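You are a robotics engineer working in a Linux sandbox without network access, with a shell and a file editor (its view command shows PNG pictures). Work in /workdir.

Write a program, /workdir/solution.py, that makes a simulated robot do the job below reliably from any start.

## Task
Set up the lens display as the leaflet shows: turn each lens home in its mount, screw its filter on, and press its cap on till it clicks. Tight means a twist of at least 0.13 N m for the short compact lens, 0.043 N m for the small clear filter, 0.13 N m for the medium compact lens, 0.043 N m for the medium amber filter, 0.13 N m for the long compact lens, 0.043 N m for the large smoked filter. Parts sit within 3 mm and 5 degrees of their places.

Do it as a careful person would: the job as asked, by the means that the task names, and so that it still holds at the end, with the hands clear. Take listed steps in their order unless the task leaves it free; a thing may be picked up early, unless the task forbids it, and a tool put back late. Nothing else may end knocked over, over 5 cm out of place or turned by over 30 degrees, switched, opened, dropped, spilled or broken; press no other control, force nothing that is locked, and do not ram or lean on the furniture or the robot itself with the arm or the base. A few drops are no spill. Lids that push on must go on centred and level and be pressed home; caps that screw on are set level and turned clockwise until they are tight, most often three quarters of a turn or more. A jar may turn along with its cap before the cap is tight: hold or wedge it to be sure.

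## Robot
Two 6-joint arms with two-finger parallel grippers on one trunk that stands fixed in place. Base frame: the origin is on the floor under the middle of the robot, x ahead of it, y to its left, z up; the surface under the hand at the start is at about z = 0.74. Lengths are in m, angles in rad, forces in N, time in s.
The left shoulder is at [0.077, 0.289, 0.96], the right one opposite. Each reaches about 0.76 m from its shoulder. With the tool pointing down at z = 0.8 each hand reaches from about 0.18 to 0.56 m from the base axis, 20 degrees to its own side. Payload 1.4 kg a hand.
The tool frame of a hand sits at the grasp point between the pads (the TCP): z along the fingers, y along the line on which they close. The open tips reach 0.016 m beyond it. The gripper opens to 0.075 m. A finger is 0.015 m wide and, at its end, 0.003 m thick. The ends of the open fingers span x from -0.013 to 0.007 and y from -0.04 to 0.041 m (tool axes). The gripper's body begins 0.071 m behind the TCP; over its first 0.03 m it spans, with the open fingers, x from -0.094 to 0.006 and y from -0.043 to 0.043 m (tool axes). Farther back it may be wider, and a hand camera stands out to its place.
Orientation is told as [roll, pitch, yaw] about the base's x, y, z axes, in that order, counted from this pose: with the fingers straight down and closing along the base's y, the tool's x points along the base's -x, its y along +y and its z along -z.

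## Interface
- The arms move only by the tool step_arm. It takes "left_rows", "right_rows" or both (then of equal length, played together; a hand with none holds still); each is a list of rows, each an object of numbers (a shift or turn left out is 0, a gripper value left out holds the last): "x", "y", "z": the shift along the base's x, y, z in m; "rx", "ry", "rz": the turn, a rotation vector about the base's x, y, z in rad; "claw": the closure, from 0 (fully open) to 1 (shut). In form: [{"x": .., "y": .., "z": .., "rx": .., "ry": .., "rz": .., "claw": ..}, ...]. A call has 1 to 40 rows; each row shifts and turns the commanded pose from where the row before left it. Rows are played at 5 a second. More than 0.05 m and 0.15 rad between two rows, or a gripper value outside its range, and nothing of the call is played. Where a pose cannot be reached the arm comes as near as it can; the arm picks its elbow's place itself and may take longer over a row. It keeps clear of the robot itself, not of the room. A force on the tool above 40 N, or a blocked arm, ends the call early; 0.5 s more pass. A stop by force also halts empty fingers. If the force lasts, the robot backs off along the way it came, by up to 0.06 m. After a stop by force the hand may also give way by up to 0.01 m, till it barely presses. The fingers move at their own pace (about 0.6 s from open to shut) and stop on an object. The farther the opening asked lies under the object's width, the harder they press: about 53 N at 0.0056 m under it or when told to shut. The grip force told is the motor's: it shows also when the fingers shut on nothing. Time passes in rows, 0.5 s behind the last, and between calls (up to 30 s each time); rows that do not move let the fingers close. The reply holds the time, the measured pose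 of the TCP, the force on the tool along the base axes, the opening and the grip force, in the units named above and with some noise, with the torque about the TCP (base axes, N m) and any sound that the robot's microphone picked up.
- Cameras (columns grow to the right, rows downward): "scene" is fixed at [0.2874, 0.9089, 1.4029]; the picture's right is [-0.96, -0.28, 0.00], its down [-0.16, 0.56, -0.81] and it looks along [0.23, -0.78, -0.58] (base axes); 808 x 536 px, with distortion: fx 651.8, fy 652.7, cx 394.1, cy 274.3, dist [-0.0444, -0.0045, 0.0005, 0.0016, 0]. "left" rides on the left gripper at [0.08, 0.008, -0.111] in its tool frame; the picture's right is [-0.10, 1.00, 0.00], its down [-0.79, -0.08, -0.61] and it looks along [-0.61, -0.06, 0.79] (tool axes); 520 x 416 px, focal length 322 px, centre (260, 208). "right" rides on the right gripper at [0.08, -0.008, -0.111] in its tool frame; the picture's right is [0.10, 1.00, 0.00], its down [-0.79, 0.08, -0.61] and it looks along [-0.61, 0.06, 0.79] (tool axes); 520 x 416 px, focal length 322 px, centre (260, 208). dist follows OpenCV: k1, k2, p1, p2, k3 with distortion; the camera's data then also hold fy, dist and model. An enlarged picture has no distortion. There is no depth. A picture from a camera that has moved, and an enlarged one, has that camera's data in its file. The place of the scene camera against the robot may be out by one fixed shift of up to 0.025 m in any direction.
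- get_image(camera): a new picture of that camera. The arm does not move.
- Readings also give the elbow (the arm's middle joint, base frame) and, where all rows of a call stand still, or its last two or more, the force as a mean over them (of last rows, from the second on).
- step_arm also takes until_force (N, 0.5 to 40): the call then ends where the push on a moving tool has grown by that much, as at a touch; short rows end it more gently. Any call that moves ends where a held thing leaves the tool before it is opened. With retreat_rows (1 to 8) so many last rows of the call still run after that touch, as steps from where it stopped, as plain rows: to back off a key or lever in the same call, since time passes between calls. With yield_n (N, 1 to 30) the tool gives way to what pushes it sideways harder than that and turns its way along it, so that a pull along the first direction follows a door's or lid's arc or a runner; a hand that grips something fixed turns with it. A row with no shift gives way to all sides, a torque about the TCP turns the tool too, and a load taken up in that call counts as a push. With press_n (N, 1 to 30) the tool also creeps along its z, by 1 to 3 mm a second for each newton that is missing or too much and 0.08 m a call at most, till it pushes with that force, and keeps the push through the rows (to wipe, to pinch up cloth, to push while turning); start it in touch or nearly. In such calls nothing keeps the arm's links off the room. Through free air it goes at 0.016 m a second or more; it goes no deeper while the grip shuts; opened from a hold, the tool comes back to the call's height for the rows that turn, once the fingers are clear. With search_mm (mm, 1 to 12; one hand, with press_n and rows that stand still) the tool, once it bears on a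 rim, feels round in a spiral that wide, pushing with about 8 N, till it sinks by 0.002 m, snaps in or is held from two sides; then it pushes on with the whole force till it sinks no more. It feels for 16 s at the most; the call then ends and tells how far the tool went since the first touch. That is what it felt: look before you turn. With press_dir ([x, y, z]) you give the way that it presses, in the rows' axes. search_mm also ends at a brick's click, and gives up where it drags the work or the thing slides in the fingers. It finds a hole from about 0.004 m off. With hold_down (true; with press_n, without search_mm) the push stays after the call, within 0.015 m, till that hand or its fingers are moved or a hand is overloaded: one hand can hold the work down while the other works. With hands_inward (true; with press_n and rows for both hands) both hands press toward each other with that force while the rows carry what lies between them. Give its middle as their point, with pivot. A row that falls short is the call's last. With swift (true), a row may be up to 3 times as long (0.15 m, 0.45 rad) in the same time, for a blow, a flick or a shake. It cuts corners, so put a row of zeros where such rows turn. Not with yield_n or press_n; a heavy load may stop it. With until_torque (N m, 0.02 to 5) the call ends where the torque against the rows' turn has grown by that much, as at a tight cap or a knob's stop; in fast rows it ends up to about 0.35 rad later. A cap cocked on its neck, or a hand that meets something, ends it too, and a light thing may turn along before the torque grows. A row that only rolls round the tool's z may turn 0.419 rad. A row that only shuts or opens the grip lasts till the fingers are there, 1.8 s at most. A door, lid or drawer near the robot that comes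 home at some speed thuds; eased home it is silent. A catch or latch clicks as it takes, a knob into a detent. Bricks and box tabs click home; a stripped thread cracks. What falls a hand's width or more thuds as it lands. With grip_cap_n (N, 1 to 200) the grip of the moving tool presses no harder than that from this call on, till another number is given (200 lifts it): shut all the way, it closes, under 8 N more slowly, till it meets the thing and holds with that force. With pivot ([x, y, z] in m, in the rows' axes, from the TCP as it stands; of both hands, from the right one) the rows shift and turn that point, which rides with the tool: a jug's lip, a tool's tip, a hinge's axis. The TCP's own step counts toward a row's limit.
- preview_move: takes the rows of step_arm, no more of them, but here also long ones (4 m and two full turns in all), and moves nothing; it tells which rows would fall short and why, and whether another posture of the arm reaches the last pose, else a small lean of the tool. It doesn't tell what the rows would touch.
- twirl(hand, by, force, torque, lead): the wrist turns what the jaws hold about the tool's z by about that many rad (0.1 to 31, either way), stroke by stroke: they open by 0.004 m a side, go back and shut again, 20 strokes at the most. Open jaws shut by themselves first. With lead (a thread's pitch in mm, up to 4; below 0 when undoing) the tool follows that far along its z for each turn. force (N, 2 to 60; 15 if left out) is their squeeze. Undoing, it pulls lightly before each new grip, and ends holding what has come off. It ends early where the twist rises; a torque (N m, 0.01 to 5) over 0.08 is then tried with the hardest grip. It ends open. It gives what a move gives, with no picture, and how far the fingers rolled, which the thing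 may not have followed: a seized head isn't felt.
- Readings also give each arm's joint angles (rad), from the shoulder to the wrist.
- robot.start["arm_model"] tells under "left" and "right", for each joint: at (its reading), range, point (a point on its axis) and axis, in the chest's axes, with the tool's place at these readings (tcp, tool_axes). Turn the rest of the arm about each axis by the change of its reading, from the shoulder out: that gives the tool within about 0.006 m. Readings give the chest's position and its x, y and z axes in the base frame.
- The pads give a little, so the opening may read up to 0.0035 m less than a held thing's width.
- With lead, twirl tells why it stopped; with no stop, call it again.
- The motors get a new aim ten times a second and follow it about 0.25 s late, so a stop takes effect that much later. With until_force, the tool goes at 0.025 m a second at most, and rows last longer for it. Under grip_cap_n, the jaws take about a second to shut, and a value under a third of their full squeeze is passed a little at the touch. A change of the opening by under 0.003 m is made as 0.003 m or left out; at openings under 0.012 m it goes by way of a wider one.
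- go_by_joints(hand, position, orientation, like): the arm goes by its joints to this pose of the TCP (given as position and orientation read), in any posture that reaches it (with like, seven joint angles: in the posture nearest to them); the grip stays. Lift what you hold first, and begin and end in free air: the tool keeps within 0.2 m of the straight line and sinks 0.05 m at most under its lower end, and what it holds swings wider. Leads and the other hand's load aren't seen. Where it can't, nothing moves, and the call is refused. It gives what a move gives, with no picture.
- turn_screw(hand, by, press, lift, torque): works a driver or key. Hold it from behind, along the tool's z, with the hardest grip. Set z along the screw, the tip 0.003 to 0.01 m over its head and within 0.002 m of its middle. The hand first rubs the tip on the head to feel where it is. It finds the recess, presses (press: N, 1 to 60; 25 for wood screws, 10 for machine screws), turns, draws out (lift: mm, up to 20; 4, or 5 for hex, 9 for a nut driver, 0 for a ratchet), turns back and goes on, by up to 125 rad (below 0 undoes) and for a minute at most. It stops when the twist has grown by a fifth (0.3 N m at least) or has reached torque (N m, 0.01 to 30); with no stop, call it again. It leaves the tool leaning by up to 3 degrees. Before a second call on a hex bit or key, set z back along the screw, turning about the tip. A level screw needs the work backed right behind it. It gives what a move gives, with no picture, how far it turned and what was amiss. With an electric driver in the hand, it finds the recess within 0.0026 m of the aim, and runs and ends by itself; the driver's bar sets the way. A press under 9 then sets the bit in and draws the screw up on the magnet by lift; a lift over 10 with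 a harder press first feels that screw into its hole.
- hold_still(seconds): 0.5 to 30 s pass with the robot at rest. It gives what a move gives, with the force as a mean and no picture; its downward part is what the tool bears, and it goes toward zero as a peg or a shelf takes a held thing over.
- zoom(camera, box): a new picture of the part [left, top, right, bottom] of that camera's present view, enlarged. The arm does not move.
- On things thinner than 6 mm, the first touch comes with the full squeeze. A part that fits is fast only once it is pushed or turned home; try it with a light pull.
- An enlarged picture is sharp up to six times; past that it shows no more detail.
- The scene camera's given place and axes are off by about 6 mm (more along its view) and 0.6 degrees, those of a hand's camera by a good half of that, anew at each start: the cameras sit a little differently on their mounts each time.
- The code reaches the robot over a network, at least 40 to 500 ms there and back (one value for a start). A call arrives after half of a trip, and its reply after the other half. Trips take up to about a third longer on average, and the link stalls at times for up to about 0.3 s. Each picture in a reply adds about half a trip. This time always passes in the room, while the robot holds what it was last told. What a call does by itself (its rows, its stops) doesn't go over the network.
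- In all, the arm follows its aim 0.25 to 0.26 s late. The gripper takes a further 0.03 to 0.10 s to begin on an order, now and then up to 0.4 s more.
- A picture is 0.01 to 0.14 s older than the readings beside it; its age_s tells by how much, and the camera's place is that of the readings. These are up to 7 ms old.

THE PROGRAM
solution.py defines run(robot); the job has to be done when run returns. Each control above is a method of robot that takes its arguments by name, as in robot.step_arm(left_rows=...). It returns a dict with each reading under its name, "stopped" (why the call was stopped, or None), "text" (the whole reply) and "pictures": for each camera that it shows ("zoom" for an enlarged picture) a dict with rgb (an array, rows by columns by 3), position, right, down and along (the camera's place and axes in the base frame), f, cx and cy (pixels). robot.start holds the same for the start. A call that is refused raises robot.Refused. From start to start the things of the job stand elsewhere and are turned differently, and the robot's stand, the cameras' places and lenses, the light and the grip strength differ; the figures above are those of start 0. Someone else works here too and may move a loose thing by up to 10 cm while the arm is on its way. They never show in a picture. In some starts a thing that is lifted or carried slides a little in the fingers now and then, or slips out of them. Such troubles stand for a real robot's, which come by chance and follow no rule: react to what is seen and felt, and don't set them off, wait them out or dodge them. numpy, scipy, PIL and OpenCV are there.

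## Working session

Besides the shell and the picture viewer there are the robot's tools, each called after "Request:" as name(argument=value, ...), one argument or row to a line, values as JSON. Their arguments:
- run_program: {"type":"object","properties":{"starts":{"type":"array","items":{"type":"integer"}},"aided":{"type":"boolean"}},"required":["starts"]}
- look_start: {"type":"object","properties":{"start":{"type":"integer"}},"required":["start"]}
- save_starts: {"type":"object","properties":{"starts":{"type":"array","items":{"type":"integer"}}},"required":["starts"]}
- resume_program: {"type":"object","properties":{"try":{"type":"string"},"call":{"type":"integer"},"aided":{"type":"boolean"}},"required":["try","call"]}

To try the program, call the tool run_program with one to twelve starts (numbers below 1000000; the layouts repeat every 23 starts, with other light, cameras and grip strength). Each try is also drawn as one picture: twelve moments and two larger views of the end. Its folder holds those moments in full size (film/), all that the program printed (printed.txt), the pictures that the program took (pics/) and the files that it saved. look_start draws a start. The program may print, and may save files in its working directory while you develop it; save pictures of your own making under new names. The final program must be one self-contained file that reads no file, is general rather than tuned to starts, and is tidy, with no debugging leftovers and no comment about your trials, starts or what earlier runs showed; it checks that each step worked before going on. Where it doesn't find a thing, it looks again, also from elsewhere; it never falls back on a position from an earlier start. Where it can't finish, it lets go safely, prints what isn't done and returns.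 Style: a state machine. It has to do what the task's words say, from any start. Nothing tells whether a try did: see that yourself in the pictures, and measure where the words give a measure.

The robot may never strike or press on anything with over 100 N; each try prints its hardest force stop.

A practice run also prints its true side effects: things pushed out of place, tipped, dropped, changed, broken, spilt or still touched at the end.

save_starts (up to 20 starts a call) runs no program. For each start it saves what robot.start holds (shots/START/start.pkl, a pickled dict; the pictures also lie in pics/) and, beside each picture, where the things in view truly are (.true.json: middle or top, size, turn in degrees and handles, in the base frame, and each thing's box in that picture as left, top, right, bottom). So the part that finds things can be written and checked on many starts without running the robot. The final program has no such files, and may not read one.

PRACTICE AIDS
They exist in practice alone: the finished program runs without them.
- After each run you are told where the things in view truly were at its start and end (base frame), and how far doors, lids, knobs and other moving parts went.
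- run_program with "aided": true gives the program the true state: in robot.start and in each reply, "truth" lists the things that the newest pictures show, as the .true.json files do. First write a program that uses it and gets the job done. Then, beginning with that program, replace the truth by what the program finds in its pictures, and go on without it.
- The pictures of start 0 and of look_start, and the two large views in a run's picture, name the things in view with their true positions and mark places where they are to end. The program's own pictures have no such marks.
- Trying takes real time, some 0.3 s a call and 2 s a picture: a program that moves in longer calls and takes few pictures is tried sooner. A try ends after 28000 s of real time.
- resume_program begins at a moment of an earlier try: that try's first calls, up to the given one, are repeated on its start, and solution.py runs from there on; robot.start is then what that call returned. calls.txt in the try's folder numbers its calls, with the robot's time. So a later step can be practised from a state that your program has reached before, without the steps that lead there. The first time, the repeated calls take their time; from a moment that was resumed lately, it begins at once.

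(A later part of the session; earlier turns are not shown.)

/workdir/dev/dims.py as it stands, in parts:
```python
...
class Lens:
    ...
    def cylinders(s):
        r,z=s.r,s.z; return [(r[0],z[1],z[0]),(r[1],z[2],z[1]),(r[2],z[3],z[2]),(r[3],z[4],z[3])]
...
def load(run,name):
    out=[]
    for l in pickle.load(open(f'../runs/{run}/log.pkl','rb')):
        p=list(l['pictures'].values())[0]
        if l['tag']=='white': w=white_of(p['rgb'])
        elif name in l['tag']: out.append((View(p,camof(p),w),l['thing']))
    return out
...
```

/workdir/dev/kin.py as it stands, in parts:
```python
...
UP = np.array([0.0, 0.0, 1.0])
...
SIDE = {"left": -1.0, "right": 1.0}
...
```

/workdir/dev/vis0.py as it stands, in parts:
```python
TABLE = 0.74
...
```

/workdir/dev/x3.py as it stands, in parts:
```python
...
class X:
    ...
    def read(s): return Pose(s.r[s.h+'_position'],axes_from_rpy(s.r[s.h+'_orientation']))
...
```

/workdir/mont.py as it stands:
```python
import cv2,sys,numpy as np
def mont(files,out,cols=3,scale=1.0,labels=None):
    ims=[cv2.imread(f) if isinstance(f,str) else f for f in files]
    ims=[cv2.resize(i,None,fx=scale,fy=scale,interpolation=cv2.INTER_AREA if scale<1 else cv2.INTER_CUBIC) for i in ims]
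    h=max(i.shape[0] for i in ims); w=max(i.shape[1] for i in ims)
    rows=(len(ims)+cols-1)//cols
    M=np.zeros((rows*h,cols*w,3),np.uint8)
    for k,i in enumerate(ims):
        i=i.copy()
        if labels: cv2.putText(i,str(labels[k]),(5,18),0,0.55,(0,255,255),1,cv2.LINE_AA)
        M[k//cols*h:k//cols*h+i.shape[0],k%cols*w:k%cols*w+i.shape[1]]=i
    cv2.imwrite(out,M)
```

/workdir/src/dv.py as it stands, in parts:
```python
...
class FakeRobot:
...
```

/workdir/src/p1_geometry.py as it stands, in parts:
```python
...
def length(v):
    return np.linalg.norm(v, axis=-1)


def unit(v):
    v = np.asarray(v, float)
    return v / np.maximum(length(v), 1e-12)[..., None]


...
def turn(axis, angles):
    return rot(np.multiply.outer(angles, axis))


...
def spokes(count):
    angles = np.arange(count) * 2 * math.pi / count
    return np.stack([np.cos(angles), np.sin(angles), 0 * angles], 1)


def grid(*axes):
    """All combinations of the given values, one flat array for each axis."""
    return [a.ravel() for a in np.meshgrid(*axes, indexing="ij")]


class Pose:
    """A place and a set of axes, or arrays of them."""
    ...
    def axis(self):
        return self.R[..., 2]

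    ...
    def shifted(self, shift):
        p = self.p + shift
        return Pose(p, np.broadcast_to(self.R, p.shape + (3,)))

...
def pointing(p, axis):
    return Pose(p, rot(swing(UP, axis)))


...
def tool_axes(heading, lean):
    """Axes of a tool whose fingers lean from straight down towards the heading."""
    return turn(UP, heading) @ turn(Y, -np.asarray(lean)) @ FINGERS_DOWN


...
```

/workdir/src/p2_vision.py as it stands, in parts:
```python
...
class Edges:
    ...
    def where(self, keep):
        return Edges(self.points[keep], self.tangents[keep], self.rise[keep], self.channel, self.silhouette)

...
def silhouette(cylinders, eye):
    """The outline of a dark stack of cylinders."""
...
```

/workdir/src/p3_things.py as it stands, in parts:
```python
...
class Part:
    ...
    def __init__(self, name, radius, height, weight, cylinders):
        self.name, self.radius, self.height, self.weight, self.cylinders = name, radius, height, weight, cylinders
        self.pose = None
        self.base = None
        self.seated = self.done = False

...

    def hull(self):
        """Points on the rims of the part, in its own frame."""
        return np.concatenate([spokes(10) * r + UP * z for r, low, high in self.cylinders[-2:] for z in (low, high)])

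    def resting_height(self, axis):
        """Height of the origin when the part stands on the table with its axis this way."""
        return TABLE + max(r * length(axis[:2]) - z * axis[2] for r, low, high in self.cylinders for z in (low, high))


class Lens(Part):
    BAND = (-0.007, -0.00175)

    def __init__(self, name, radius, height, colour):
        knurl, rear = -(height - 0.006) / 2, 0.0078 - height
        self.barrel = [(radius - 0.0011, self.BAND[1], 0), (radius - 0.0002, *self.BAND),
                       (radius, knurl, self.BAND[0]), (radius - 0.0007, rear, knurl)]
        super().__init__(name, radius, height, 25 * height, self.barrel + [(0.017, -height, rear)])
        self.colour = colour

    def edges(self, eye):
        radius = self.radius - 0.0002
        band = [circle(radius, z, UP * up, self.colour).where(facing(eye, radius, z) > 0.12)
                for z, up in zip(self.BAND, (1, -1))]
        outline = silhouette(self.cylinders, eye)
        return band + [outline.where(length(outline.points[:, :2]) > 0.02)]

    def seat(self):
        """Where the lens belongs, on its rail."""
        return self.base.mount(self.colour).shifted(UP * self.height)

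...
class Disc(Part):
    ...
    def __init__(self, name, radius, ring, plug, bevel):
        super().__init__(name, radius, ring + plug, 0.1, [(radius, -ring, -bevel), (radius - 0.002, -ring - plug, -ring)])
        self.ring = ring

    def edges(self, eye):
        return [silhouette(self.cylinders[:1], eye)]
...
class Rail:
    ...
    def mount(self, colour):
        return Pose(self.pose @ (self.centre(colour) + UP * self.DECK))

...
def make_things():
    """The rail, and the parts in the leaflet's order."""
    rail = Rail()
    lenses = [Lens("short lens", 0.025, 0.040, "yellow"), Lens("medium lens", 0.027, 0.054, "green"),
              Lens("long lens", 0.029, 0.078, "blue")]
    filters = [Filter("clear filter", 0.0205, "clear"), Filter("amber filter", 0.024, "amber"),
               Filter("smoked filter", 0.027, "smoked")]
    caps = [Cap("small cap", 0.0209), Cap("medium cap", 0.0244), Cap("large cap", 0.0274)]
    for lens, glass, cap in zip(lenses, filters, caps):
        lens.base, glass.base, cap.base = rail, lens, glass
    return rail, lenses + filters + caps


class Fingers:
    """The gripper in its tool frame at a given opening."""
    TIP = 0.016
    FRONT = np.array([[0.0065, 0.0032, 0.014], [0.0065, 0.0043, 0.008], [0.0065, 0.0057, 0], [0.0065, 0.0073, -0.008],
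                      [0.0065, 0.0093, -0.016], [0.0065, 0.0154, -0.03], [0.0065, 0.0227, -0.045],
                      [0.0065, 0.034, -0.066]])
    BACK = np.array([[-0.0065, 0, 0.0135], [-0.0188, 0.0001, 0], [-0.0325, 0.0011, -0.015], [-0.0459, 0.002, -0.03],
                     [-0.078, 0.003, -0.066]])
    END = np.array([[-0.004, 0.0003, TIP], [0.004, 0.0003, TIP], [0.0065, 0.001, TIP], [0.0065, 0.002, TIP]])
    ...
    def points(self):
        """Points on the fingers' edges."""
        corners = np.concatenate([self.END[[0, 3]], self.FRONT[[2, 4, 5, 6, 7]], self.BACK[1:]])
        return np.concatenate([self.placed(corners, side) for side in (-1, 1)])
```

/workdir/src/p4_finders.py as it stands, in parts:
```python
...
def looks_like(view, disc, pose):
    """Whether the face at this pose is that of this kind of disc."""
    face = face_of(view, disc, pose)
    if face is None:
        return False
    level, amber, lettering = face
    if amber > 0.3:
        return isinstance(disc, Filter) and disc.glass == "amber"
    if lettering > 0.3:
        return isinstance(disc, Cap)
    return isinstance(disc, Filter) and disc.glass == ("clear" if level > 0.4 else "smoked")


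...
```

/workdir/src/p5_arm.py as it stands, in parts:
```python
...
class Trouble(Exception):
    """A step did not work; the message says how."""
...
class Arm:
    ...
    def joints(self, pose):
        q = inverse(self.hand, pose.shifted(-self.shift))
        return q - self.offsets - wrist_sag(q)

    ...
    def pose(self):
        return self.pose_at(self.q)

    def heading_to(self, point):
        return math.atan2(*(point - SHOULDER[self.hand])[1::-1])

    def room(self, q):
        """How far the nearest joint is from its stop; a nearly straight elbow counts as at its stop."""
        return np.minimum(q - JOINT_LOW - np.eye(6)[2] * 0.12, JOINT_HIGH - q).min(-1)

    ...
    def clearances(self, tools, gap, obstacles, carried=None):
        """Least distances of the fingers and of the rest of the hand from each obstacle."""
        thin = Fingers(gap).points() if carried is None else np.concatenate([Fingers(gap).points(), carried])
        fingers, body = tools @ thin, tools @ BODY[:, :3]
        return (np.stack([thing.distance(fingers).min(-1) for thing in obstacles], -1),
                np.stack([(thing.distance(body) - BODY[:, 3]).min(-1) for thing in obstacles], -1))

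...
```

View /workdir/v/a.png

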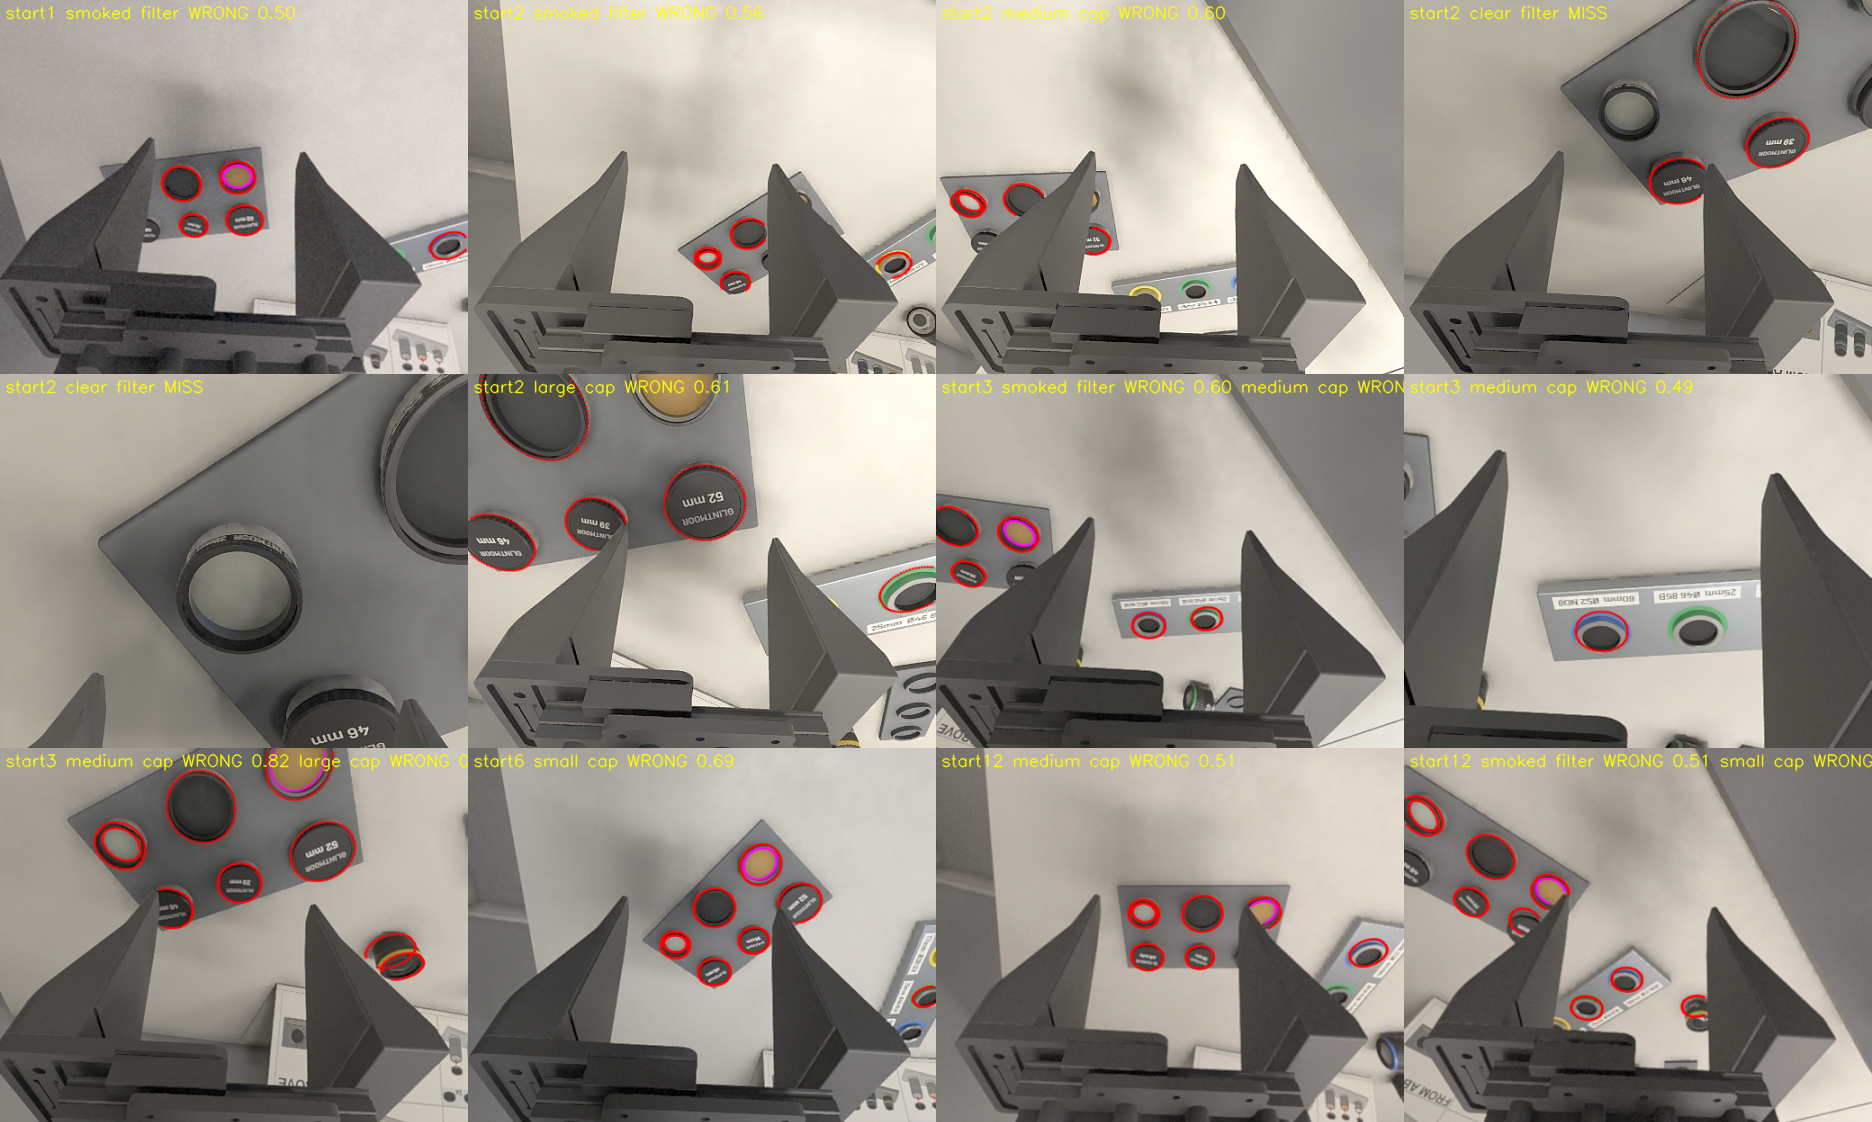

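```bash
cd /workdir/src; python - <<'E'
s=open('p4_finders.py').read()
s=s.replace('''    return isinstance(disc, Filter) and disc.glass == ("clear" if level > 0.4 else "smoked")''','''    return isinstance(disc, Filter) and (disc.glass == "clear" and level > 0.24 or disc.glass == "smoked" and level < 0.4)''')
open('p4_finders.py','w').write(s)

s=open('p3_things.py').read()
s=s.replace('''    def resting_height(self, axis):
        """Height of the origin when the part stands on the table with its axis this way."""
        return TABLE + max(r * length(axis[:2]) - z * axis[2] for r, low, high in self.cylinders for z in (low, high))
''','''    def resting_height(self, axis):
        """Height of the origin when the part stands on the table with its axis this way."""
        return TABLE + max(r * length(axis[:2]) - z * axis[2] for r, low, high in self.cylinders for z in (low, high))

    def grip(self, heading, lean, depth):
        """Tool poses in the part's frame; the pads meet its axis `depth` behind the front face."""
        R, (pad, raised) = tool_axes(heading, lean), self.pad(np.asarray(lean))
        return Pose(np.multiply.outer(raised - depth, UP) - (R @ pad[..., None])[..., 0], R)
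''')
s=s.replace('''    def seat(self):
        """Where the lens belongs, on its rail."""''','''    def pad(self, lean):
        return np.array([-0.002, 0, 0.005]), 0 * lean

    def seat(self):
        """Where the lens belongs, on its rail."""''')
s=s.replace('''        self.colour = colour

''','''        self.colour, self.bite = colour, min(height / 3, 0.02)

''')
s=s.replace('''        self.ring = ring

''','''        self.ring, self.bite = ring, ring - 0.0008

''')
s=s.replace('''    def seat(self):
        return self.base.pose @ Pose(UP * self.ring)''','''    def pad(self, lean):
        """The point of the fingers' end that meets the axis, and how far it lies above their lowest corner."""
        x = -0.002 + 0.005 * np.minimum(lean / (35 * DEG), 1)
        return np.multiply.outer(x, X) + UP * Fingers.TIP, (0.0065 - x) * np.sin(lean)

    def seat(self):
        return self.base.pose @ Pose(UP * self.ring)''')
s=s.replace('''class Fingers:''','''class Table:
    @staticmethod
    def distance(points):
        return points[..., 2] - TABLE


class Fingers:''')
open('p3_things.py','w').write(s)
E
cat > p6_plans.py <<'E'


# ---------------------------------------------------------------------------------------------------------------
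# Choosing the arm, the grasp and the way
# ---------------------------------------------------------------------------------------------------------------

HEADINGS = np.arange(36) * 10 * DEG
BACK_OFF, HOVER = 0.045, 0.05
FLAT_THINGS = 0.015
LEAFLET_FOOT = 0.64
DETOUR = 1.0


def lack(value, least, plenty):
    """0 where there is plenty, 1 at the least that will do, infinite below that."""
    return np.where(value < least, np.inf, np.clip((plenty - value) / (plenty - least), 0, 1) ** 2)


def upright(pose):
    return pose.axis[2] > math.cos(30 * DEG)


def squared(pose):
    """The pose of a round part without its turn about its own axis, and level if it nearly is."""
    return pointing(pose.p, UP if pose.axis[2] > math.cos(7 * DEG) else pose.axis)


def opening(part):
    return min(2 * part.radius + 0.02, OPEN)


def strain(arm, tools, gap, things, least_bend=0.25):
    """How awkward each tool pose is for the arm: 0 is easy, infinite will not do."""
    q = arm.joints(tools)
    cost = (lack(arm.room(q) + np.where(q[..., 2] < 1, 1, 0), 0.05, 0.3) + lack(JOINT_HIGH[3] - q[..., 3], 0.05, 0.3)
            + lack(JOINT_HIGH[5] - np.abs(q[..., 5]), 0.08, 0.4) + lack(q[..., 2] - ELBOW_ZERO, least_bend, 0.85)
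            + 0.1 * q[..., 5] ** 2 + 0.2 * (q[..., 4] - math.pi / 2) ** 2)
    usable = np.isfinite(cost)
    tools = tools[usable]
    fingers, body = arm.clearances(tools, gap, [Table, *things])
    fingers[:, 0] += 0.004
    body[:, 0] -= FLAT_THINGS
    shell = tools @ BODY[:9, :3]
    past_leaflet = (shell[..., 0] - LEAFLET_FOOT - 0.4 * (shell[..., 2] - TABLE)) * (np.abs(shell[..., 1]) < 0.25)
    cost[usable] += (lack(fingers[:, 0], 0.005, 0.009) + lack(fingers[:, 1:].min(1, initial=1), 0.003, 0.012)
                     + lack(body.min(1), 0.006, 0.03) + 20 * np.maximum(past_leaflet.max(1), 0))
    return cost


def handling(arm, part, tools, things):
    """The strain of taking or releasing the part with these tool poses, with the ways there and away."""
    cost = strain(arm, tools, opening(part), things)
    usable = np.isfinite(cost)
    tools = tools[usable]
    cost[usable] += 0.3 * (strain(arm, tools.shifted(tools.axis * -BACK_OFF), opening(part), things, 0.15)
                           + strain(arm, tools.shifted(UP * HOVER), opening(part), things, 0.15))
    return cost


class Grips:
    """The ways to hold a part: pairs of lean and depth, each at any heading."""

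    def __init__(self, part, stands):
        if stands:
            leans, depths = np.arange(0, 46, 5) * DEG, [part.bite]
        else:
            leans = np.concatenate([np.arange(-140, -29, 10), np.arange(30, 141, 10)]) * DEG
            depths = part.height * np.array([0.3, 0.5, 0.7])
        self.part, (self.leans, self.depths) = part, grid(leans, depths)
        self.poses = part.grip(*np.broadcast_arrays(HEADINGS, self.leans[:, None], self.depths[:, None]))
        self.cost = 1.5 * self.leans ** 2 if stands else 20 * (self.depths / part.height - 0.5) ** 2

    def costs(self, arm, places, things):
        """For each place of the part, each grip and each heading."""
        return handling(arm, self.part, Pose(places.p[..., None, None, :], places.R[..., None, None, :, :]) @ self.poses, things)


class Move:
    """Take the part with this arm and grip, and bring it to a free spot, or to its seat if there is none."""

    def __init__(self, cost, arm, grip, spot=None):
        self.cost, self.arm, self.grip, self.spot = cost, arm, grip, spot


def resting(part, spots, axis):
    """Poses of the part on the table with its middle over these spots."""
    origin = spots + axis * part.height / 2
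    return Pose(origin * [1, 1, 0] + UP * part.resting_height(axis), np.broadcast_to(pointing(X, axis).R, (len(spots), 3, 3)))


def plan_move(arms, part, pose, spots, things, lay_down=True):
    """The easiest first move on the part's way to its seat; None if no arm can take it where it is."""
    things = [thing for thing in things if thing is not part]
    first, last = Grips(part, upright(pose) or isinstance(part, Disc)), Grips(part, True)
    beside_seat = [thing for thing in things if thing is not part.base and thing is not getattr(part.base, "base", None)]
    take = {arm: first.costs(arm, pose, things) + first.cost[:, None] for arm in arms}
    seat = {arm: last.costs(arm, part.seat(), beside_seat).min(-1) + last.cost for arm in arms}
    moves = []

    def consider(arm, rest, places=None):
        cost = take[arm].min(-1) + rest
        spot, grip = np.unravel_index(np.argmin(np.atleast_2d(cost)), np.atleast_2d(cost).shape)
        if np.isfinite(cost.min()):
            moves.append(Move(cost.min(), arm, first.poses[grip, take[arm][grip].argmin()], places and places[spot]))

    takers = [arm for arm in arms if np.isfinite(take[arm].min())]
    for arm in takers if upright(pose) else ():
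        consider(arm, seat[arm])
    if takers and len(spots) and not any(move.cost < 2 * DETOUR for move in moves):
        places = resting(part, spots, UP)
        onward = np.min([(last.costs(arm, places, things).min(-1) + last.cost + seat[arm]).min(-1) for arm in arms], 0)
        onward += DETOUR + length(places.p - pose.p) + length(places.p - part.seat().p)
        for arm in takers:
            consider(arm, first.costs(arm, places, things).min(-1) + onward[:, None], places)
    return min(moves, key=lambda move: move.cost, default=None)


def plan_stroke(arms, part, things):
    """The arm, and the grips from the start to the end of the longest easy clockwise stroke on the seated part."""
    grips, best = Grips(part, True), None
    things = [thing for thing in things if thing is part.base and False or length((thing.pose.p - part.pose.p)[:2]) > 0.02 and hasattr(thing,'radius')]
    for arm in arms:
        headings = arm.heading_to(part.pose.p) + np.arange(110, -111, -5) * DEG
        for lean, extra in zip(grips.leans, grips.cost):
            poses = part.grip(headings, lean + 0 * headings, part.bite)
            cost = strain(arm, squared(part.pose) @ poses, opening(part), things)
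            for start, end in itertools.combinations(range(0, len(headings)), 2):
                total = cost[start:end + 1].max() + extra + 1.5 / (headings[start] - headings[end])
                if np.isfinite(total) and (best is None or total < best[0]):
                    best = total, arm, poses[start:end + 1], lean, headings[start] - headings[end]
    return best
E
cat > t12.py <<'E'
from dv import *
B=pickle.load(open('bed.pkl','rb')); st=pickle.load(open('../shots/0/start.pkl','rb'))
def boxd(t,P):
    R=turn(UP,t['yaw']*DEG); b=np.abs((P-t['centre'])@R)[:,:2]-np.array(t['size'][:2])/2; return length(np.maximum(b,0))
def bed(s):
    P,T=B[s]; rail,parts=make_things(); rail.pose=Pose(*P['rail']); rail.colours=('yellow','green','blue')
    if s==0: pass
    for p in parts: p.pose=Pose(*P[p.name])
    G=np.stack(grid(np.arange(0.28,0.6,0.05),np.arange(-0.25,0.6,0.05),[TABLE]),1)
    d=np.min([boxd(T[n],G) for n in ('lens holder','filter board','lens display rail') if n in T]+[p.distance(G+UP*0.02) for p in parts[:3]],0)
    return rail,parts,G[d>0.06]
if __name__=='__main__':
  arms=[Arm(FakeRobot(st),h) for h in SIDE]
  for s in range(23):
    rail,parts,spots=bed(s); out=[]; t0=time.time()
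    for p in parts:
        o=''
        for k in range(3):
            m=plan_move(arms,p,squared(p.pose),spots,[rail]+parts)
            if m is None: o+='NONE'; break
            o+='%s%d(%.1f)'%(m.arm.hand[0],round(math.acos(-m.grip.axis[2])/DEG),m.cost)
            if m.spot is None: break
            p.pose=m.spot
        p.pose=p.seat(); p.seated=True
        if not isinstance(p,Cap):
            b=plan_stroke(arms,p,parts); o+='|NO' if b is None else '|%s%d:%d'%(b[1].hand[0],round(b[3]/DEG),round(b[4]/DEG))
        out.append(o)
    print(s,' '.join(out),'%d %.0fs'%(len(spots),time.time()-t0))
E
python t12.py
```

```text
0 l5(0.0)|l0:180 l25(0.7)|l0:180 NONE|l5:180 r5(0.0)|l0:180 r15(0.2)|l0:180 r30(0.9)|l5:180 r5(0.0) r15(0.2) l20(0.4) 40 1s
1 l45(2.5)|r40:80 NONE|l35:100 NONE|l5:200 r35(1.2)|r40:80 r35(1.2)|l35:100 r35(1.3)|l10:160 r35(1.3) r35(1.2) r35(1.3) 62 9s
2 l30(1.0)|l5:180 l0(0.0)|l0:180 NONE|l0:180 r35(1.3)|l5:180 l20(0.4)|l0:180 r30(1.0)|l0:180 l35(1.3) r30(1.1) l20(0.4) 35 2s
3 l35(1.7)|l0:180 NONE|l0:180 NONE|l0:190 r20(0.4)|l0:180 r20(0.4)|l0:180 r20(0.5)|l5:180 r20(0.4) r25(0.6) r20(0.6) 58 6s
4 l30(1.0)|l0:180 NONE|l0:180 NONE|l0:200 r0(0.0)|l0:180 r10(0.1)|l0:180 r20(0.4)|l5:180 r0(0.0) r10(0.1) r20(0.4) 65 6s
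5 l0(0.0)|l0:190 l30(0.8)|l0:180 NONE|l0:180 r10(0.1)|l0:190 l10(0.2)|l0:180 l30(0.8)|l0:180 r10(0.1) r25(0.6) l10(0.2) 36 1s
6 l45(2.1)|l0:180 l25(0.7)|l5:180 l50(3.3)l25(0.6)|l30:100 r25(0.6)|l0:180 l25(0.6)|l5:180 l40(1.6)|l30:90 r25(0.7) r40(1.9) l25(0.8) 35 4s
7 l35(1.4)|l0:180 l0(0.0)|l0:180 NONE|l0:180 r0(2.0)l0(0.2)|l0:180 r30(0.9)|l0:180 r15(0.2)|l0:180 r15(1.9)l0(0.1) r30(0.9) r15(0.2) 38 4s
8 NONE|l35:90 l15(0.2)|l10:170 l50(2.8)l5(0.0)|l0:180 r35(1.2)|l30:75 r20(0.4)|l15:140 r5(0.0)|l0:180 r35(1.2) r20(0.4) r5(0.1) 60 4s
9 l0(0.0)|l0:180 l35(1.1)|l5:200 l50(4.6)l30(1.0)|l40:90 r25(0.8)|l0:180 l35(1.1)|l10:170 r0(3.0)l35(1.3)|l40:90 r30(0.8) r35(1.4) l35(1.1) 47 4s
10 l30(0.9)|l35:90 l35(1.6)|l5:190 l50(3.0)l0(0.0)|l0:180 r45(2.5)|l30:70 l20(0.4)|l5:200 r35(1.2)|l0:180 l40(1.6) r40(1.5) l25(0.6) 38 4s
11 l5(0.0)|l0:180 l40(1.7)|l0:180 NONE|l0:180 r35(1.2)|l0:180 l10(0.2)|l0:180 l30(0.8)|l0:180 l30(0.9) r35(1.3) l15(0.2) 27 2s
12 l30(0.9)|l35:90 l40(1.9)|l10:170 NONE|l0:180 r45(2.3)|l30:80 l20(0.4)|l15:140 r15(0.2)|l0:180 l40(1.8) r30(0.9) r15(0.3) 36 3s
13 l20(0.4)|l0:180 NONE|l0:180 l50(3.0)l15(0.2)|l10:170 r0(2.0)l0(0.2)|l0:180 l30(0.9)|l0:180 r20(0.6)|l15:130 r5(1.8)l0(0.1) r35(1.2) r25(0.6) 29 5s
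14 l5(0.0)|l0:180 NONE|l25:110 NONE|l40:75 r15(0.3)|l0:200 r35(1.2)|l25:110 r0(3.2)l35(1.6)|l45:80 r15(0.3) r35(1.2) l40(1.8) 58 5s
15 l40(2.0)|l0:180 l20(0.4)|l0:180 NONE|l25:110 r0(1.9)l0(0.2)|l0:180 l25(0.6)|l0:180 r35(1.2)|l25:100 r15(1.8)l0(0.1) r35(1.4) r35(1.2) 46 6s
16 l15(0.2)|l0:180 l10(0.1)|l5:180 l50(3.8)l30(0.8)|l35:90 r10(0.2)|l0:180 r25(0.6)|l5:190 r40(1.5)|l35:90 r15(0.2) r25(0.6) l35(1.3) 51 3s
17 l0(0.0)|l0:180 l30(1.0)|l10:180 NONE|l35:90 r5(0.0)|l0:180 r15(0.3)|l10:170 r30(1.0)|l40:90 r5(0.0) r15(0.3) r30(1.1) 40 2s
18 l35(1.2)|l0:180 l15(0.4)|l20:120 NONE|l40:80 r10(0.1)|l0:180 r25(0.7)|l25:120 r45(2.2)|l45:80 r10(0.1) r25(0.7) l35(1.4) 64 3s
19 l35(1.3)|l0:180 l0(0.0)|l0:180 NONE|l0:180 r30(0.9)|l0:180 r15(0.3)|l0:180 r5(0.1)|l0:180 r30(1.0) r15(0.3) r10(0.1) 36 2s
20 l45(2.6)|r10:180 l5(0.0)|l0:180 l50(2.9)l0(0.0)|l0:180 r15(0.2)|r10:170 r25(0.6)|l5:180 r40(1.5)|l0:180 r15(0.2) r25(0.6) r40(1.5) 31 3s
21 l25(0.6)|l0:180 l45(2.3)|l0:180 NONE|l0:180 r10(0.1)|l0:180 l10(0.1)|l0:180 l25(0.6)|l0:180 r10(0.1) r25(0.6) l10(0.1) 40 2s
22 l20(0.5)|l5:180 l0(0.0)|l0:180 NONE|l0:180 r30(1.0)|l5:180 l15(0.2)|l0:180 r10(0.1)|l0:180 l30(0.8) r20(0.4) r10(0.1) 30 2s
```

```bash
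cd /workdir/src; cat > t13.py <<'E'
from t12 import *
arms=[Arm(FakeRobot(st),h) for h in SIDE]
for s in range(23):
    rail,parts,spots=bed(s); o=[]
    for p in parts[:3]:
        d=[length((p.middle-SHOULDER[h])[:2]) for h in SIDE]
        if upright(p.pose) and min(d)<0.58: continue
        G=Grips(p,False); 
        if upright(p.pose):
            G.leans,G.depths=grid(np.arange(30,66,5)*DEG,[0.008,p.bite]); G.poses=p.grip(*np.broadcast_arrays(HEADINGS,G.leans[:,None],G.depths[:,None]))
        c=G.costs(arms[0],squared(p.pose),[rail]+[x for x in parts if x is not p]).min(-1)
        o.append('%s %s %.3f: '%(p.name[:4],'up' if upright(p.pose) else 'ly',d[0])+' '.join('%d:%.1f'%(round(l/DEG),c[G.leans==l].min()) for l in np.unique(G.leans) if np.isfinite(c[G.leans==l].min())))
    print(s,' | '.join(o))
E
python t13.py
```

```text
0 long ly 0.722: 
1 medi ly 0.654: 130:1.4 | long ly 0.582: 100:0.3 110:0.4 120:0.2 130:0.2
2 shor up 0.596: 30:0.2 35:0.0 40:0.0 45:0.2 50:0.9 | long ly 0.577: -130:1.6 -120:0.8 -110:0.7 -100:0.9 -90:1.5 -80:1.9 80:1.1 90:1.0 100:0.3 110:0.3 120:0.3 130:0.4
3 shor up 0.628: 35:0.6 40:0.1 45:0.3 50:1.0 | medi ly 0.473: 80:0.9 90:0.0 100:0.0 110:0.0 120:0.0 130:0.1 | long ly 0.588: -130:3.5 -120:2.6 -110:4.7 90:1.3 100:0.7 110:0.4 120:0.2 130:0.3
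4 shor up 0.593: 30:0.1 35:0.0 40:0.0 45:0.2 50:0.9 | medi ly 0.590: -70:0.6 -60:0.0 -50:0.1 | long ly 0.560: -130:1.9 -120:0.9 -110:1.0 -100:1.6 -90:2.5 70:0.8 80:0.5 90:0.2 100:0.2 110:0.2 120:0.2 130:0.3 140:1.3
5 medi up 0.581: 30:0.0 35:0.0 40:0.0 45:0.0 50:0.2 55:0.9 | long ly 0.671: 
6 long ly 0.328: -120:0.2 -110:0.0 -100:0.0 -90:0.0 -80:0.0 -70:0.0 -60:0.1 -50:0.1
7 shor up 0.620: 35:0.3 40:0.0 45:0.2 50:0.9 | long ly 0.541: -130:1.3 -120:0.6 -110:0.7 -100:0.9 -90:1.4 -80:2.0 70:1.0 80:0.4 90:0.2 100:0.2 110:0.2 120:0.3 130:0.4
8 shor up 0.684: 50:2.3 | long ly 0.599: -70:0.4 -60:0.1 -50:0.1
9 medi up 0.600: 30:0.3 35:0.0 40:0.0 45:0.0 50:0.1 55:0.8 | long ly 0.628: -60:0.9 -50:0.7 60:1.4 70:1.5 80:2.1
10 medi up 0.606: 30:0.7 35:0.3 40:0.2 45:0.2 50:0.3 55:1.0 | long ly 0.486: -110:0.7 -100:0.1 -90:0.1 -80:0.1 -70:0.1 -60:0.1 -50:0.4
11 medi up 0.620: 35:0.3 40:0.0 45:0.1 50:0.3 55:1.0 | long ly 0.563: 110:0.1 120:0.0 130:0.0
12 medi up 0.644: 40:0.5 45:0.1 50:0.1 55:0.8 | long ly 0.529: -130:1.8 -120:1.3 -110:1.5 -100:1.8 70:0.8 80:0.5 90:0.2 100:0.2 110:0.2 120:0.2 130:0.3
13 medi ly 0.279: -120:0.1 -110:0.0 -100:0.0 -90:0.0 -80:0.0 -70:0.0 -60:0.1 -50:0.2 | long ly 0.369: -130:0.9 -120:0.4 -110:0.4 -100:0.4 -90:0.4 -80:0.5 -70:0.8 -60:1.9 50:0.8 60:0.2 70:0.2 80:0.2 90:0.2 100:0.3 110:0.3 120:0.4 130:0.5
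14 medi up 0.711:  | long ly 0.594: 100:1.4 110:0.4 120:0.1 130:0.1
15 shor up 0.641: 40:0.5 45:0.2 50:0.9 | long ly 0.657: -120:2.9 -110:2.2 -100:2.2
16 long ly 0.618: -60:0.2 -50:0.0
17 medi up 0.594: 30:0.2 35:0.0 40:0.0 45:0.0 50:0.2 55:0.8 | long ly 0.578: 110:0.1 120:0.0 130:0.0
18 shor up 0.604: 30:0.4 35:0.0 40:0.0 45:0.2 50:0.9 | long ly 0.678: 
19 shor up 0.606: 30:0.6 35:0.1 40:0.0 45:0.3 50:1.1 | long ly 0.502: 90:0.5 100:0.0 110:0.0 120:0.0 130:0.0
20 shor up 0.658: 45:0.5 50:1.0 | long ly 0.382: -120:0.2 -110:0.1 -100:0.1 -90:0.1 -80:0.1 -70:0.2 -60:0.2 -50:0.3 50:1.4 60:0.9 70:1.1 80:1.6 90:2.5
21 medi up 0.662: 45:0.4 50:0.2 55:0.8 | long ly 0.749: 
22 long ly 0.362: -130:2.0 -120:0.2 -110:0.1 -100:0.1 -90:0.1 -80:0.2 -70:0.2 -60:0.3 -50:0.6 60:0.8 70:0.7 80:1.1 90:1.8 100:3.0
```

```bash
cd /workdir/src; python - <<'E'
s=open('p3_things.py').read()
s=s.replace('''    def pad(self, lean):
        return np.array([-0.002, 0, 0.005]), 0 * lean
''','''    def pad(self, lean):
        """The point of the pads that meets the axis, and how far it lies above the depth of the grip."""
        return np.array([-0.002, 0, 0.005]), 0 * lean
''')
s=s.replace('''        """The point of the fingers' end that meets the axis, and how far it lies above their lowest corner."""
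''','')
s=s.replace('''class Fingers:''','''class Leaflet:
    """The leaning wall that stands for the leaflet at the back of the table."""

    @staticmethod
    def distance(points):
        return np.maximum(0.65 + 0.4 * (points[..., 2] - TABLE) - points[..., 0], np.abs(points[..., 1]) - 0.2)


class Fingers:''')
s=s.replace('''        outline = silhouette(self.cylinders, eye)
''','''        rings, top = [], 0
        for disc in self.riders():
            rings += [(r, low + top + disc.ring, high + top + disc.ring) for r, low, high in disc.cylinders[:1]]
            top += disc.ring
        outline = silhouette(self.cylinders + rings, eye)
''')
s=s.replace('''        self.base = None
''','''        self.base = self.rider = None
''')
s=s.replace('''    def hull(self):''','''    def riders(self):
        """The parts that sit on this one."""
        return [self.rider, *self.rider.riders()] if self.rider and self.rider.seated else []

    def hull(self):''')
s=s.replace('''        lens.base, glass.base, cap.base = rail, lens, glass
''','''        lens.base, glass.base, cap.base = rail, lens, glass
        lens.rider, glass.rider = glass, cap
''')
open('p3_things.py','w').write(s)
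E
cat > p6_plans.py <<'E'


# ---------------------------------------------------------------------------------------------------------------
# Choosing the arm, the grasp and the way
# ---------------------------------------------------------------------------------------------------------------

HEADINGS = np.arange(36) * 10 * DEG
BACK_OFF, HOVER = 0.045, 0.05
DETOUR = 1.0


def lack(value, least, plenty):
    """0 where there is plenty, 1 at the least that will do, infinite below that."""
    return np.where(value < least, np.inf, np.clip((plenty - value) / (plenty - least), 0, 1) ** 2)


def upright(pose):
    return pose.axis[2] > math.cos(30 * DEG)


def squared(pose):
    """The pose of a round part without its turn about its own axis, and level if it nearly is."""
    return pointing(pose.p, UP if pose.axis[2] > math.cos(7 * DEG) else pose.axis)


def opening(part):
    return min(2 * part.radius + 0.02, OPEN)


def strain(arm, tools, gap, things, least_bend=0.2):
    """How awkward each tool pose is for the arm: 0 is easy, infinite will not do."""
    q = arm.joints(tools)
    room = np.minimum(q - JOINT_LOW, JOINT_HIGH - q)
    cost = (lack(room[..., [0, 1, 3, 4]].min(-1), 0.05, 0.3) + lack(room[..., 5], 0.08, 0.4)
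            + lack(room[..., 2], least_bend, 0.8) + 0.1 * q[..., 5] ** 2 + 0.2 * (q[..., 4] - math.pi / 2) ** 2)
    usable = np.isfinite(cost)
    fingers, body = arm.clearances(tools[usable], gap, [Table, Leaflet, *things])
    cost[usable] += (lack(fingers[:, 0], 0.001, 0.003) + lack(fingers[:, 2:].min(1, initial=1), 0.003, 0.012)
                     + 2 * lack(body[:, 0], 0.01, 0.045) + lack(body[:, 2:].min(1, initial=1), 0.006, 0.03)
                     + 20 * np.maximum(-body[:, 1], 0))
    return cost


def handling(arm, part, tools, things):
    """The strain of taking or releasing the part with these tool poses, with the ways there and away."""
    cost = strain(arm, tools, opening(part), things)
    usable = np.isfinite(cost)
    for way in (tools[usable].axis * -BACK_OFF, UP * HOVER):
        cost[usable] += 0.3 * strain(arm, tools[usable].shifted(way), opening(part), things, least_bend=0.05)
    return cost


class Grips:
    """Ways to hold a part: pairs of lean and depth, each at any heading."""

    def __init__(self, part, leans, depths, cost):
        self.part, (leans, depths) = part, grid(leans * DEG, depths)
        self.poses = part.grip(*np.broadcast_arrays(HEADINGS, leans[:, None], depths[:, None]))
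        self.leans, self.depths, self.cost = leans, depths, cost(leans, depths)

    def costs(self, arm, places, things, wanted=True):
        """The cost for each place of the part, each grip and each heading; only for the wanted grips."""
        wanted = np.broadcast_to(wanted, self.leans.shape)
        tools = Pose(places.p[..., None, None, :], places.R[..., None, None, :, :]) @ self.poses[wanted]
        cost = np.full(places.p.shape[:-1] + self.poses.p.shape[:-1], np.inf)
        if wanted.any():
            cost[..., wanted, :] = handling(arm, self.part, tools, things)
        return cost


def grips_from_above(part):
    if isinstance(part, Disc):
        return Grips(part, np.arange(0, 46, 5), [part.bite], lambda lean, depth: 1.5 * lean ** 2)
    return Grips(part, np.arange(0, 63, 4), [part.bite, 0.009], lambda lean, depth: lean ** 2 + 100 * (part.bite - depth))


def grips_from_aside(lens):
    return Grips(lens, np.arange(-140, 141, 10), lens.height * np.array([0.3, 0.5, 0.7]),
                 lambda lean, depth: 20 * (depth / lens.height - 0.5) ** 2)


class Move:
    """Take the part with this arm and grip and put it in this place on the table; with no place, on its seat."""

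    def __init__(self, cost, arm, grip, place):
        self.cost, self.arm, self.grip, self.place = cost, arm, grip, place


def resting(part, spots, axes):
    """Poses of the part on the table, with its middle over each of the spots and its axis each of these ways."""
    poses = [pointing((spot + axis * part.height / 2) * [1, 1, 0] + UP * part.resting_height(axis), axis)
             for spot in spots for axis in axes]
    return Pose([pose.p for pose in poses], [pose.R for pose in poses])


def apart_from(things, part):
    """The things, without the part and what it is to sit on."""
    stack = [part]
    while isinstance(stack[-1].base, Part):
        stack.append(stack[-1].base)
    return [thing for thing in things if thing not in stack]


def plan_move(arms, part, spots, things):
    """The first move of the easiest way to the seat: straight there, by way of a standing place on the table,
    or, for a lens that points the wrong way, by way of a lying place too. None if there is no way."""
    pose, things = squared(part.pose), [thing for thing in things if thing is not part]
    last = grips_from_above(part)
    first = last if upright(pose) or isinstance(part, Disc) else grips_from_aside(part)
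    take = {arm: first.costs(arm, pose, things) + first.cost[:, None] for arm in arms}
    usable = {arm: np.isfinite(take[arm].min(-1)) for arm in arms}
    takers = [arm for arm in arms if usable[arm].any()]
    seat = {arm: last.costs(arm, part.seat(), apart_from(things, part), last.leans < 46 * DEG).min(-1) + last.cost
            for arm in arms}
    moves = []

    def consider(arm, onward, places=None):
        cost = take[arm].min(-1) + onward
        if np.isfinite(cost.min()):
            place, grip = np.unravel_index(cost.argmin(), cost.shape)
            moves.append(Move(cost.min(), arm, first.poses[grip, take[arm][grip].argmin()],
                              None if places is None else places[place]))

    def putting(arm, grips, places, wanted):
        return grips.costs(arm, places, things, wanted).min(-1) + grips.cost + length(places.p - pose.p)[:, None]

    for arm in takers if first is last else ():
        consider(arm, seat[arm][None])
    if not takers or not len(spots) or any(move.cost < 2 * DETOUR for move in moves):
        return min(moves, key=lambda move: move.cost, default=None)

    standing = resting(part, spots, [UP])
    from_standing = DETOUR + length(standing.p - part.seat().p) + np.min(
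        [(putting(arm, last, standing, np.isfinite(seat[arm])) + seat[arm]).min(-1) for arm in arms], 0)
    for arm in takers:
        consider(arm, putting(arm, first, standing, usable[arm]) + from_standing[:, None], standing)

    for arm in takers if first is not last and not any(move.cost < 6 * DETOUR for move in moves) else ():
        handy = spots[np.argsort(np.abs(length(spots - SHOULDER[arm.hand]) - 0.48) + 0.2 * length(spots - pose.p))[:4]]
        lying, raising = resting(part, handy, spokes(8)), np.abs(first.leans) < 61 * DEG
        raised = (putting(arm, first, standing, raising) + from_standing[:, None]).min(0)
        at_lying = putting(arm, first, lying, usable[arm] | raising)
        consider(arm, at_lying + (at_lying + raised).min(-1, keepdims=True) + DETOUR, lying)
    return min(moves, key=lambda move: move.cost, default=None)


def plan_stroke(arms, part, things):
    """The arm and its grips, from start to end, for a long and easy clockwise stroke on the seated part."""
    strokes = []
    for arm, lean in itertools.product(arms, np.arange(0, 46, 5) * DEG):
        headings = arm.heading_to(part.pose.p) + np.arange(110, -111, -5) * DEG
        grips = part.grip(headings, lean + 0 * headings, part.bite)
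        cost = strain(arm, Pose(part.pose.p) @ grips, opening(part), apart_from(things, part), least_bend=0.35)
        for start in range(len(headings) - 1):
            total = np.maximum.accumulate(cost[start:])[1:] + 1.5 / (headings[start] - headings[start + 1:])
            strokes.append((total.min() + 1.5 * lean ** 2, arm, grips[start:start + total.argmin() + 2]))
    cost, arm, grips = min(strokes, key=lambda stroke: stroke[0])
    if not np.isfinite(cost):
        raise Trouble("no arm can turn it where it sits")
    return arm, grips


def plan_roll(arm, lens, things):
    """The pose of the shut fingers on top of a lying lens, and the level way that rolls it towards the arm."""
    way = unit(np.cross(lens.pose.axis, UP))
    way *= np.sign(way @ (SHOULDER[arm.hand] - lens.middle))
    over, along, heading, lean, roll = grid(np.array([30, 20, 10, 0]) * DEG, [-0.012, 0, 0.012], [-0.2, 0, 0.2],
                                            np.arange(40, 91, 5) * DEG, np.array([-90, 0, 90]) * DEG)
    tips = (lens.middle + np.outer(along, lens.pose.axis)
            + (lens.radius + 0.003) * (np.outer(np.cos(over), UP) - np.outer(np.sin(over), way)))
    R = tool_axes(arm.heading_to(lens.middle) + heading, lean) @ turn(UP, roll)
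    tools = Pose(tips - R @ UP * Fingers.TIP, R)
    cost = strain(arm, tools, 0, [thing for thing in things if thing is not lens]) - 3 * over + 20 * np.abs(along) + lean
    if not np.isfinite(cost.min()):
        raise Trouble("it lies out of reach")
    best = cost.argmin()
    return tools[best], way * lens.radius * (over[best] + math.sin(over[best]) + 0.5)


def vantage(arm, point, things, distance, lean=0.1, sideways=0.0):
    """A tool pose, near the wished one, from which the hand's camera shows the point clear of the fingers."""
    far, leans, turns = grid(distance + np.array([-0.03, 0, 0.03, 0.06, 0.1, 0.15, 0.22]), np.arange(-0.4, 0.95, 0.1),
                             sideways + np.arange(-0.6, 0.61, 0.2))
    R = tool_axes(arm.heading_to(point) + turns, leans)
    tools = Pose(point - R @ [-0.37, 0, 0.93] * far[:, None] - R @ arm.mount.p, R)
    cost = (strain(arm, tools, OPEN, things, least_bend=0.35) + lack(tools.p[:, 2], TABLE + 0.11, TABLE + 0.12)
            + 4 * np.abs(far - distance) + np.abs(leans - lean) + 0.6 * np.abs(turns - sideways))
    return tools[cost.argmin()] if np.isfinite(cost.min()) else None
E
python - <<'E'
s=open('t12.py').read()
a=s.index("        for k in range(3):")
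s=s[:a]+'''        for k in range(12):
            m=plan_move(arms,p,spots,[rail]+parts)
            if m is None or (m.cost>9 and not upright(p.pose) and length((p.middle-SHOULDER['left'])[:2])>0.6):
                try: t,w=plan_roll(arms[0],p,[rail]+parts)
                except Trouble: o+='NONE'; break
                p.pose=p.pose.shifted(w/2); o+='~%d'%round(math.acos(-t.axis[2])/DEG); continue
            o+='%s%d(%.1f)'%(m.arm.hand[0],round(math.acos(-m.grip.axis[2])/DEG*np.sign(1e-6-m.grip.R[2,0])),m.cost)
            if m.place is None: break
            p.pose=m.place
        p.pose=p.seat(); p.seated=True
        if isinstance(p,Filter) and 0:
            a,g=plan_stroke(arms,p,[rail]+parts); o+='|%s%d:%d'%(a.hand[0],round(math.acos(-g.axis[0,2])/DEG),5*len(g.p)-5)
        out.append(o)
    print(s,' '.join(out[:3]),'%d %.0fs'%(len(spots),time.time()-t0))
'''
open('t12.py','w').write(s)
E
python t12.py
```

```text
0 l4(0.1) l24(0.5) ~60~55~55~50l50(5.4)l16(0.2) 40 3s
1 l44(2.4) l130(8.1)l50(4.6)l28(0.5) l110(5.3)l50(3.1)l12(0.1) 62 18s
2 l32(1.0) l0(0.0) l110(5.6)l50(2.8)l4(0.0) 35 6s
3 r40(1.7) l90(5.5)l50(3.6)l0(0.0) l120(5.3)l50(3.1)l8(0.0) 58 18s
4 l28(1.3) l-40(3.8)l0(0.0) l90(4.8)l50(2.7)l8(0.0) 65 14s
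5 l0(0.1) l28(0.6) ~55l130(8.1)l50(2.8)l4(0.0) 36 5s
6 l44(1.9) l28(0.5) l-50(3.7)l24(0.4) 35 1s
7 l36(1.2) l0(0.0) l90(5.5)l50(2.7)l0(0.0) 38 9s
8 l48(8.2)l28(0.8) l16(0.2) l-50(3.1)l4(0.0) 60 5s
9 l0(0.1) l32(0.7) l-40(4.5)l32(0.6) 47 2s
10 l28(0.8) l36(1.1) l-50(3.3)l0(0.0) 38 3s
11 l0(0.1) l36(1.3) l120(5.1)l50(2.8)l4(0.0) 27 4s
12 l28(1.1) l44(1.3) l80(4.7)l50(2.7)l0(0.0) 36 7s
13 l16(0.5) l-40(4.5)l4(0.0) l50(3.0)l12(0.1) 29 5s
14 l4(0.1) l56(9.0)l20(0.3) l120(6.2)l50(4.0)l36(0.8) 58 8s
15 l40(1.8) l20(0.3) l-110(7.0)l50(3.4)l20(0.3) 46 8s
16 l12(0.4) l8(0.1) l-40(3.8)l28(0.5) 51 2s
17 l0(0.1) l32(0.6) l120(5.4)l50(3.5)l28(0.6) 40 4s
18 l32(1.1) l16(0.2) ~55~50l-110(7.6)l50(3.9)l36(0.8) 64 6s
19 l36(1.2) l0(0.0) l100(4.9)l50(2.9)l0(0.0) 36 6s
20 l44(2.1) l4(0.0) l-50(3.1)l0(0.0) 31 4s
21 l24(0.9) l44(1.9) ~70~65~55~50l-40(4.9)l4(0.0) 40 3s
22 l20(0.6) l0(0.0) r-50(3.4)l0(0.0) 30 2s
```

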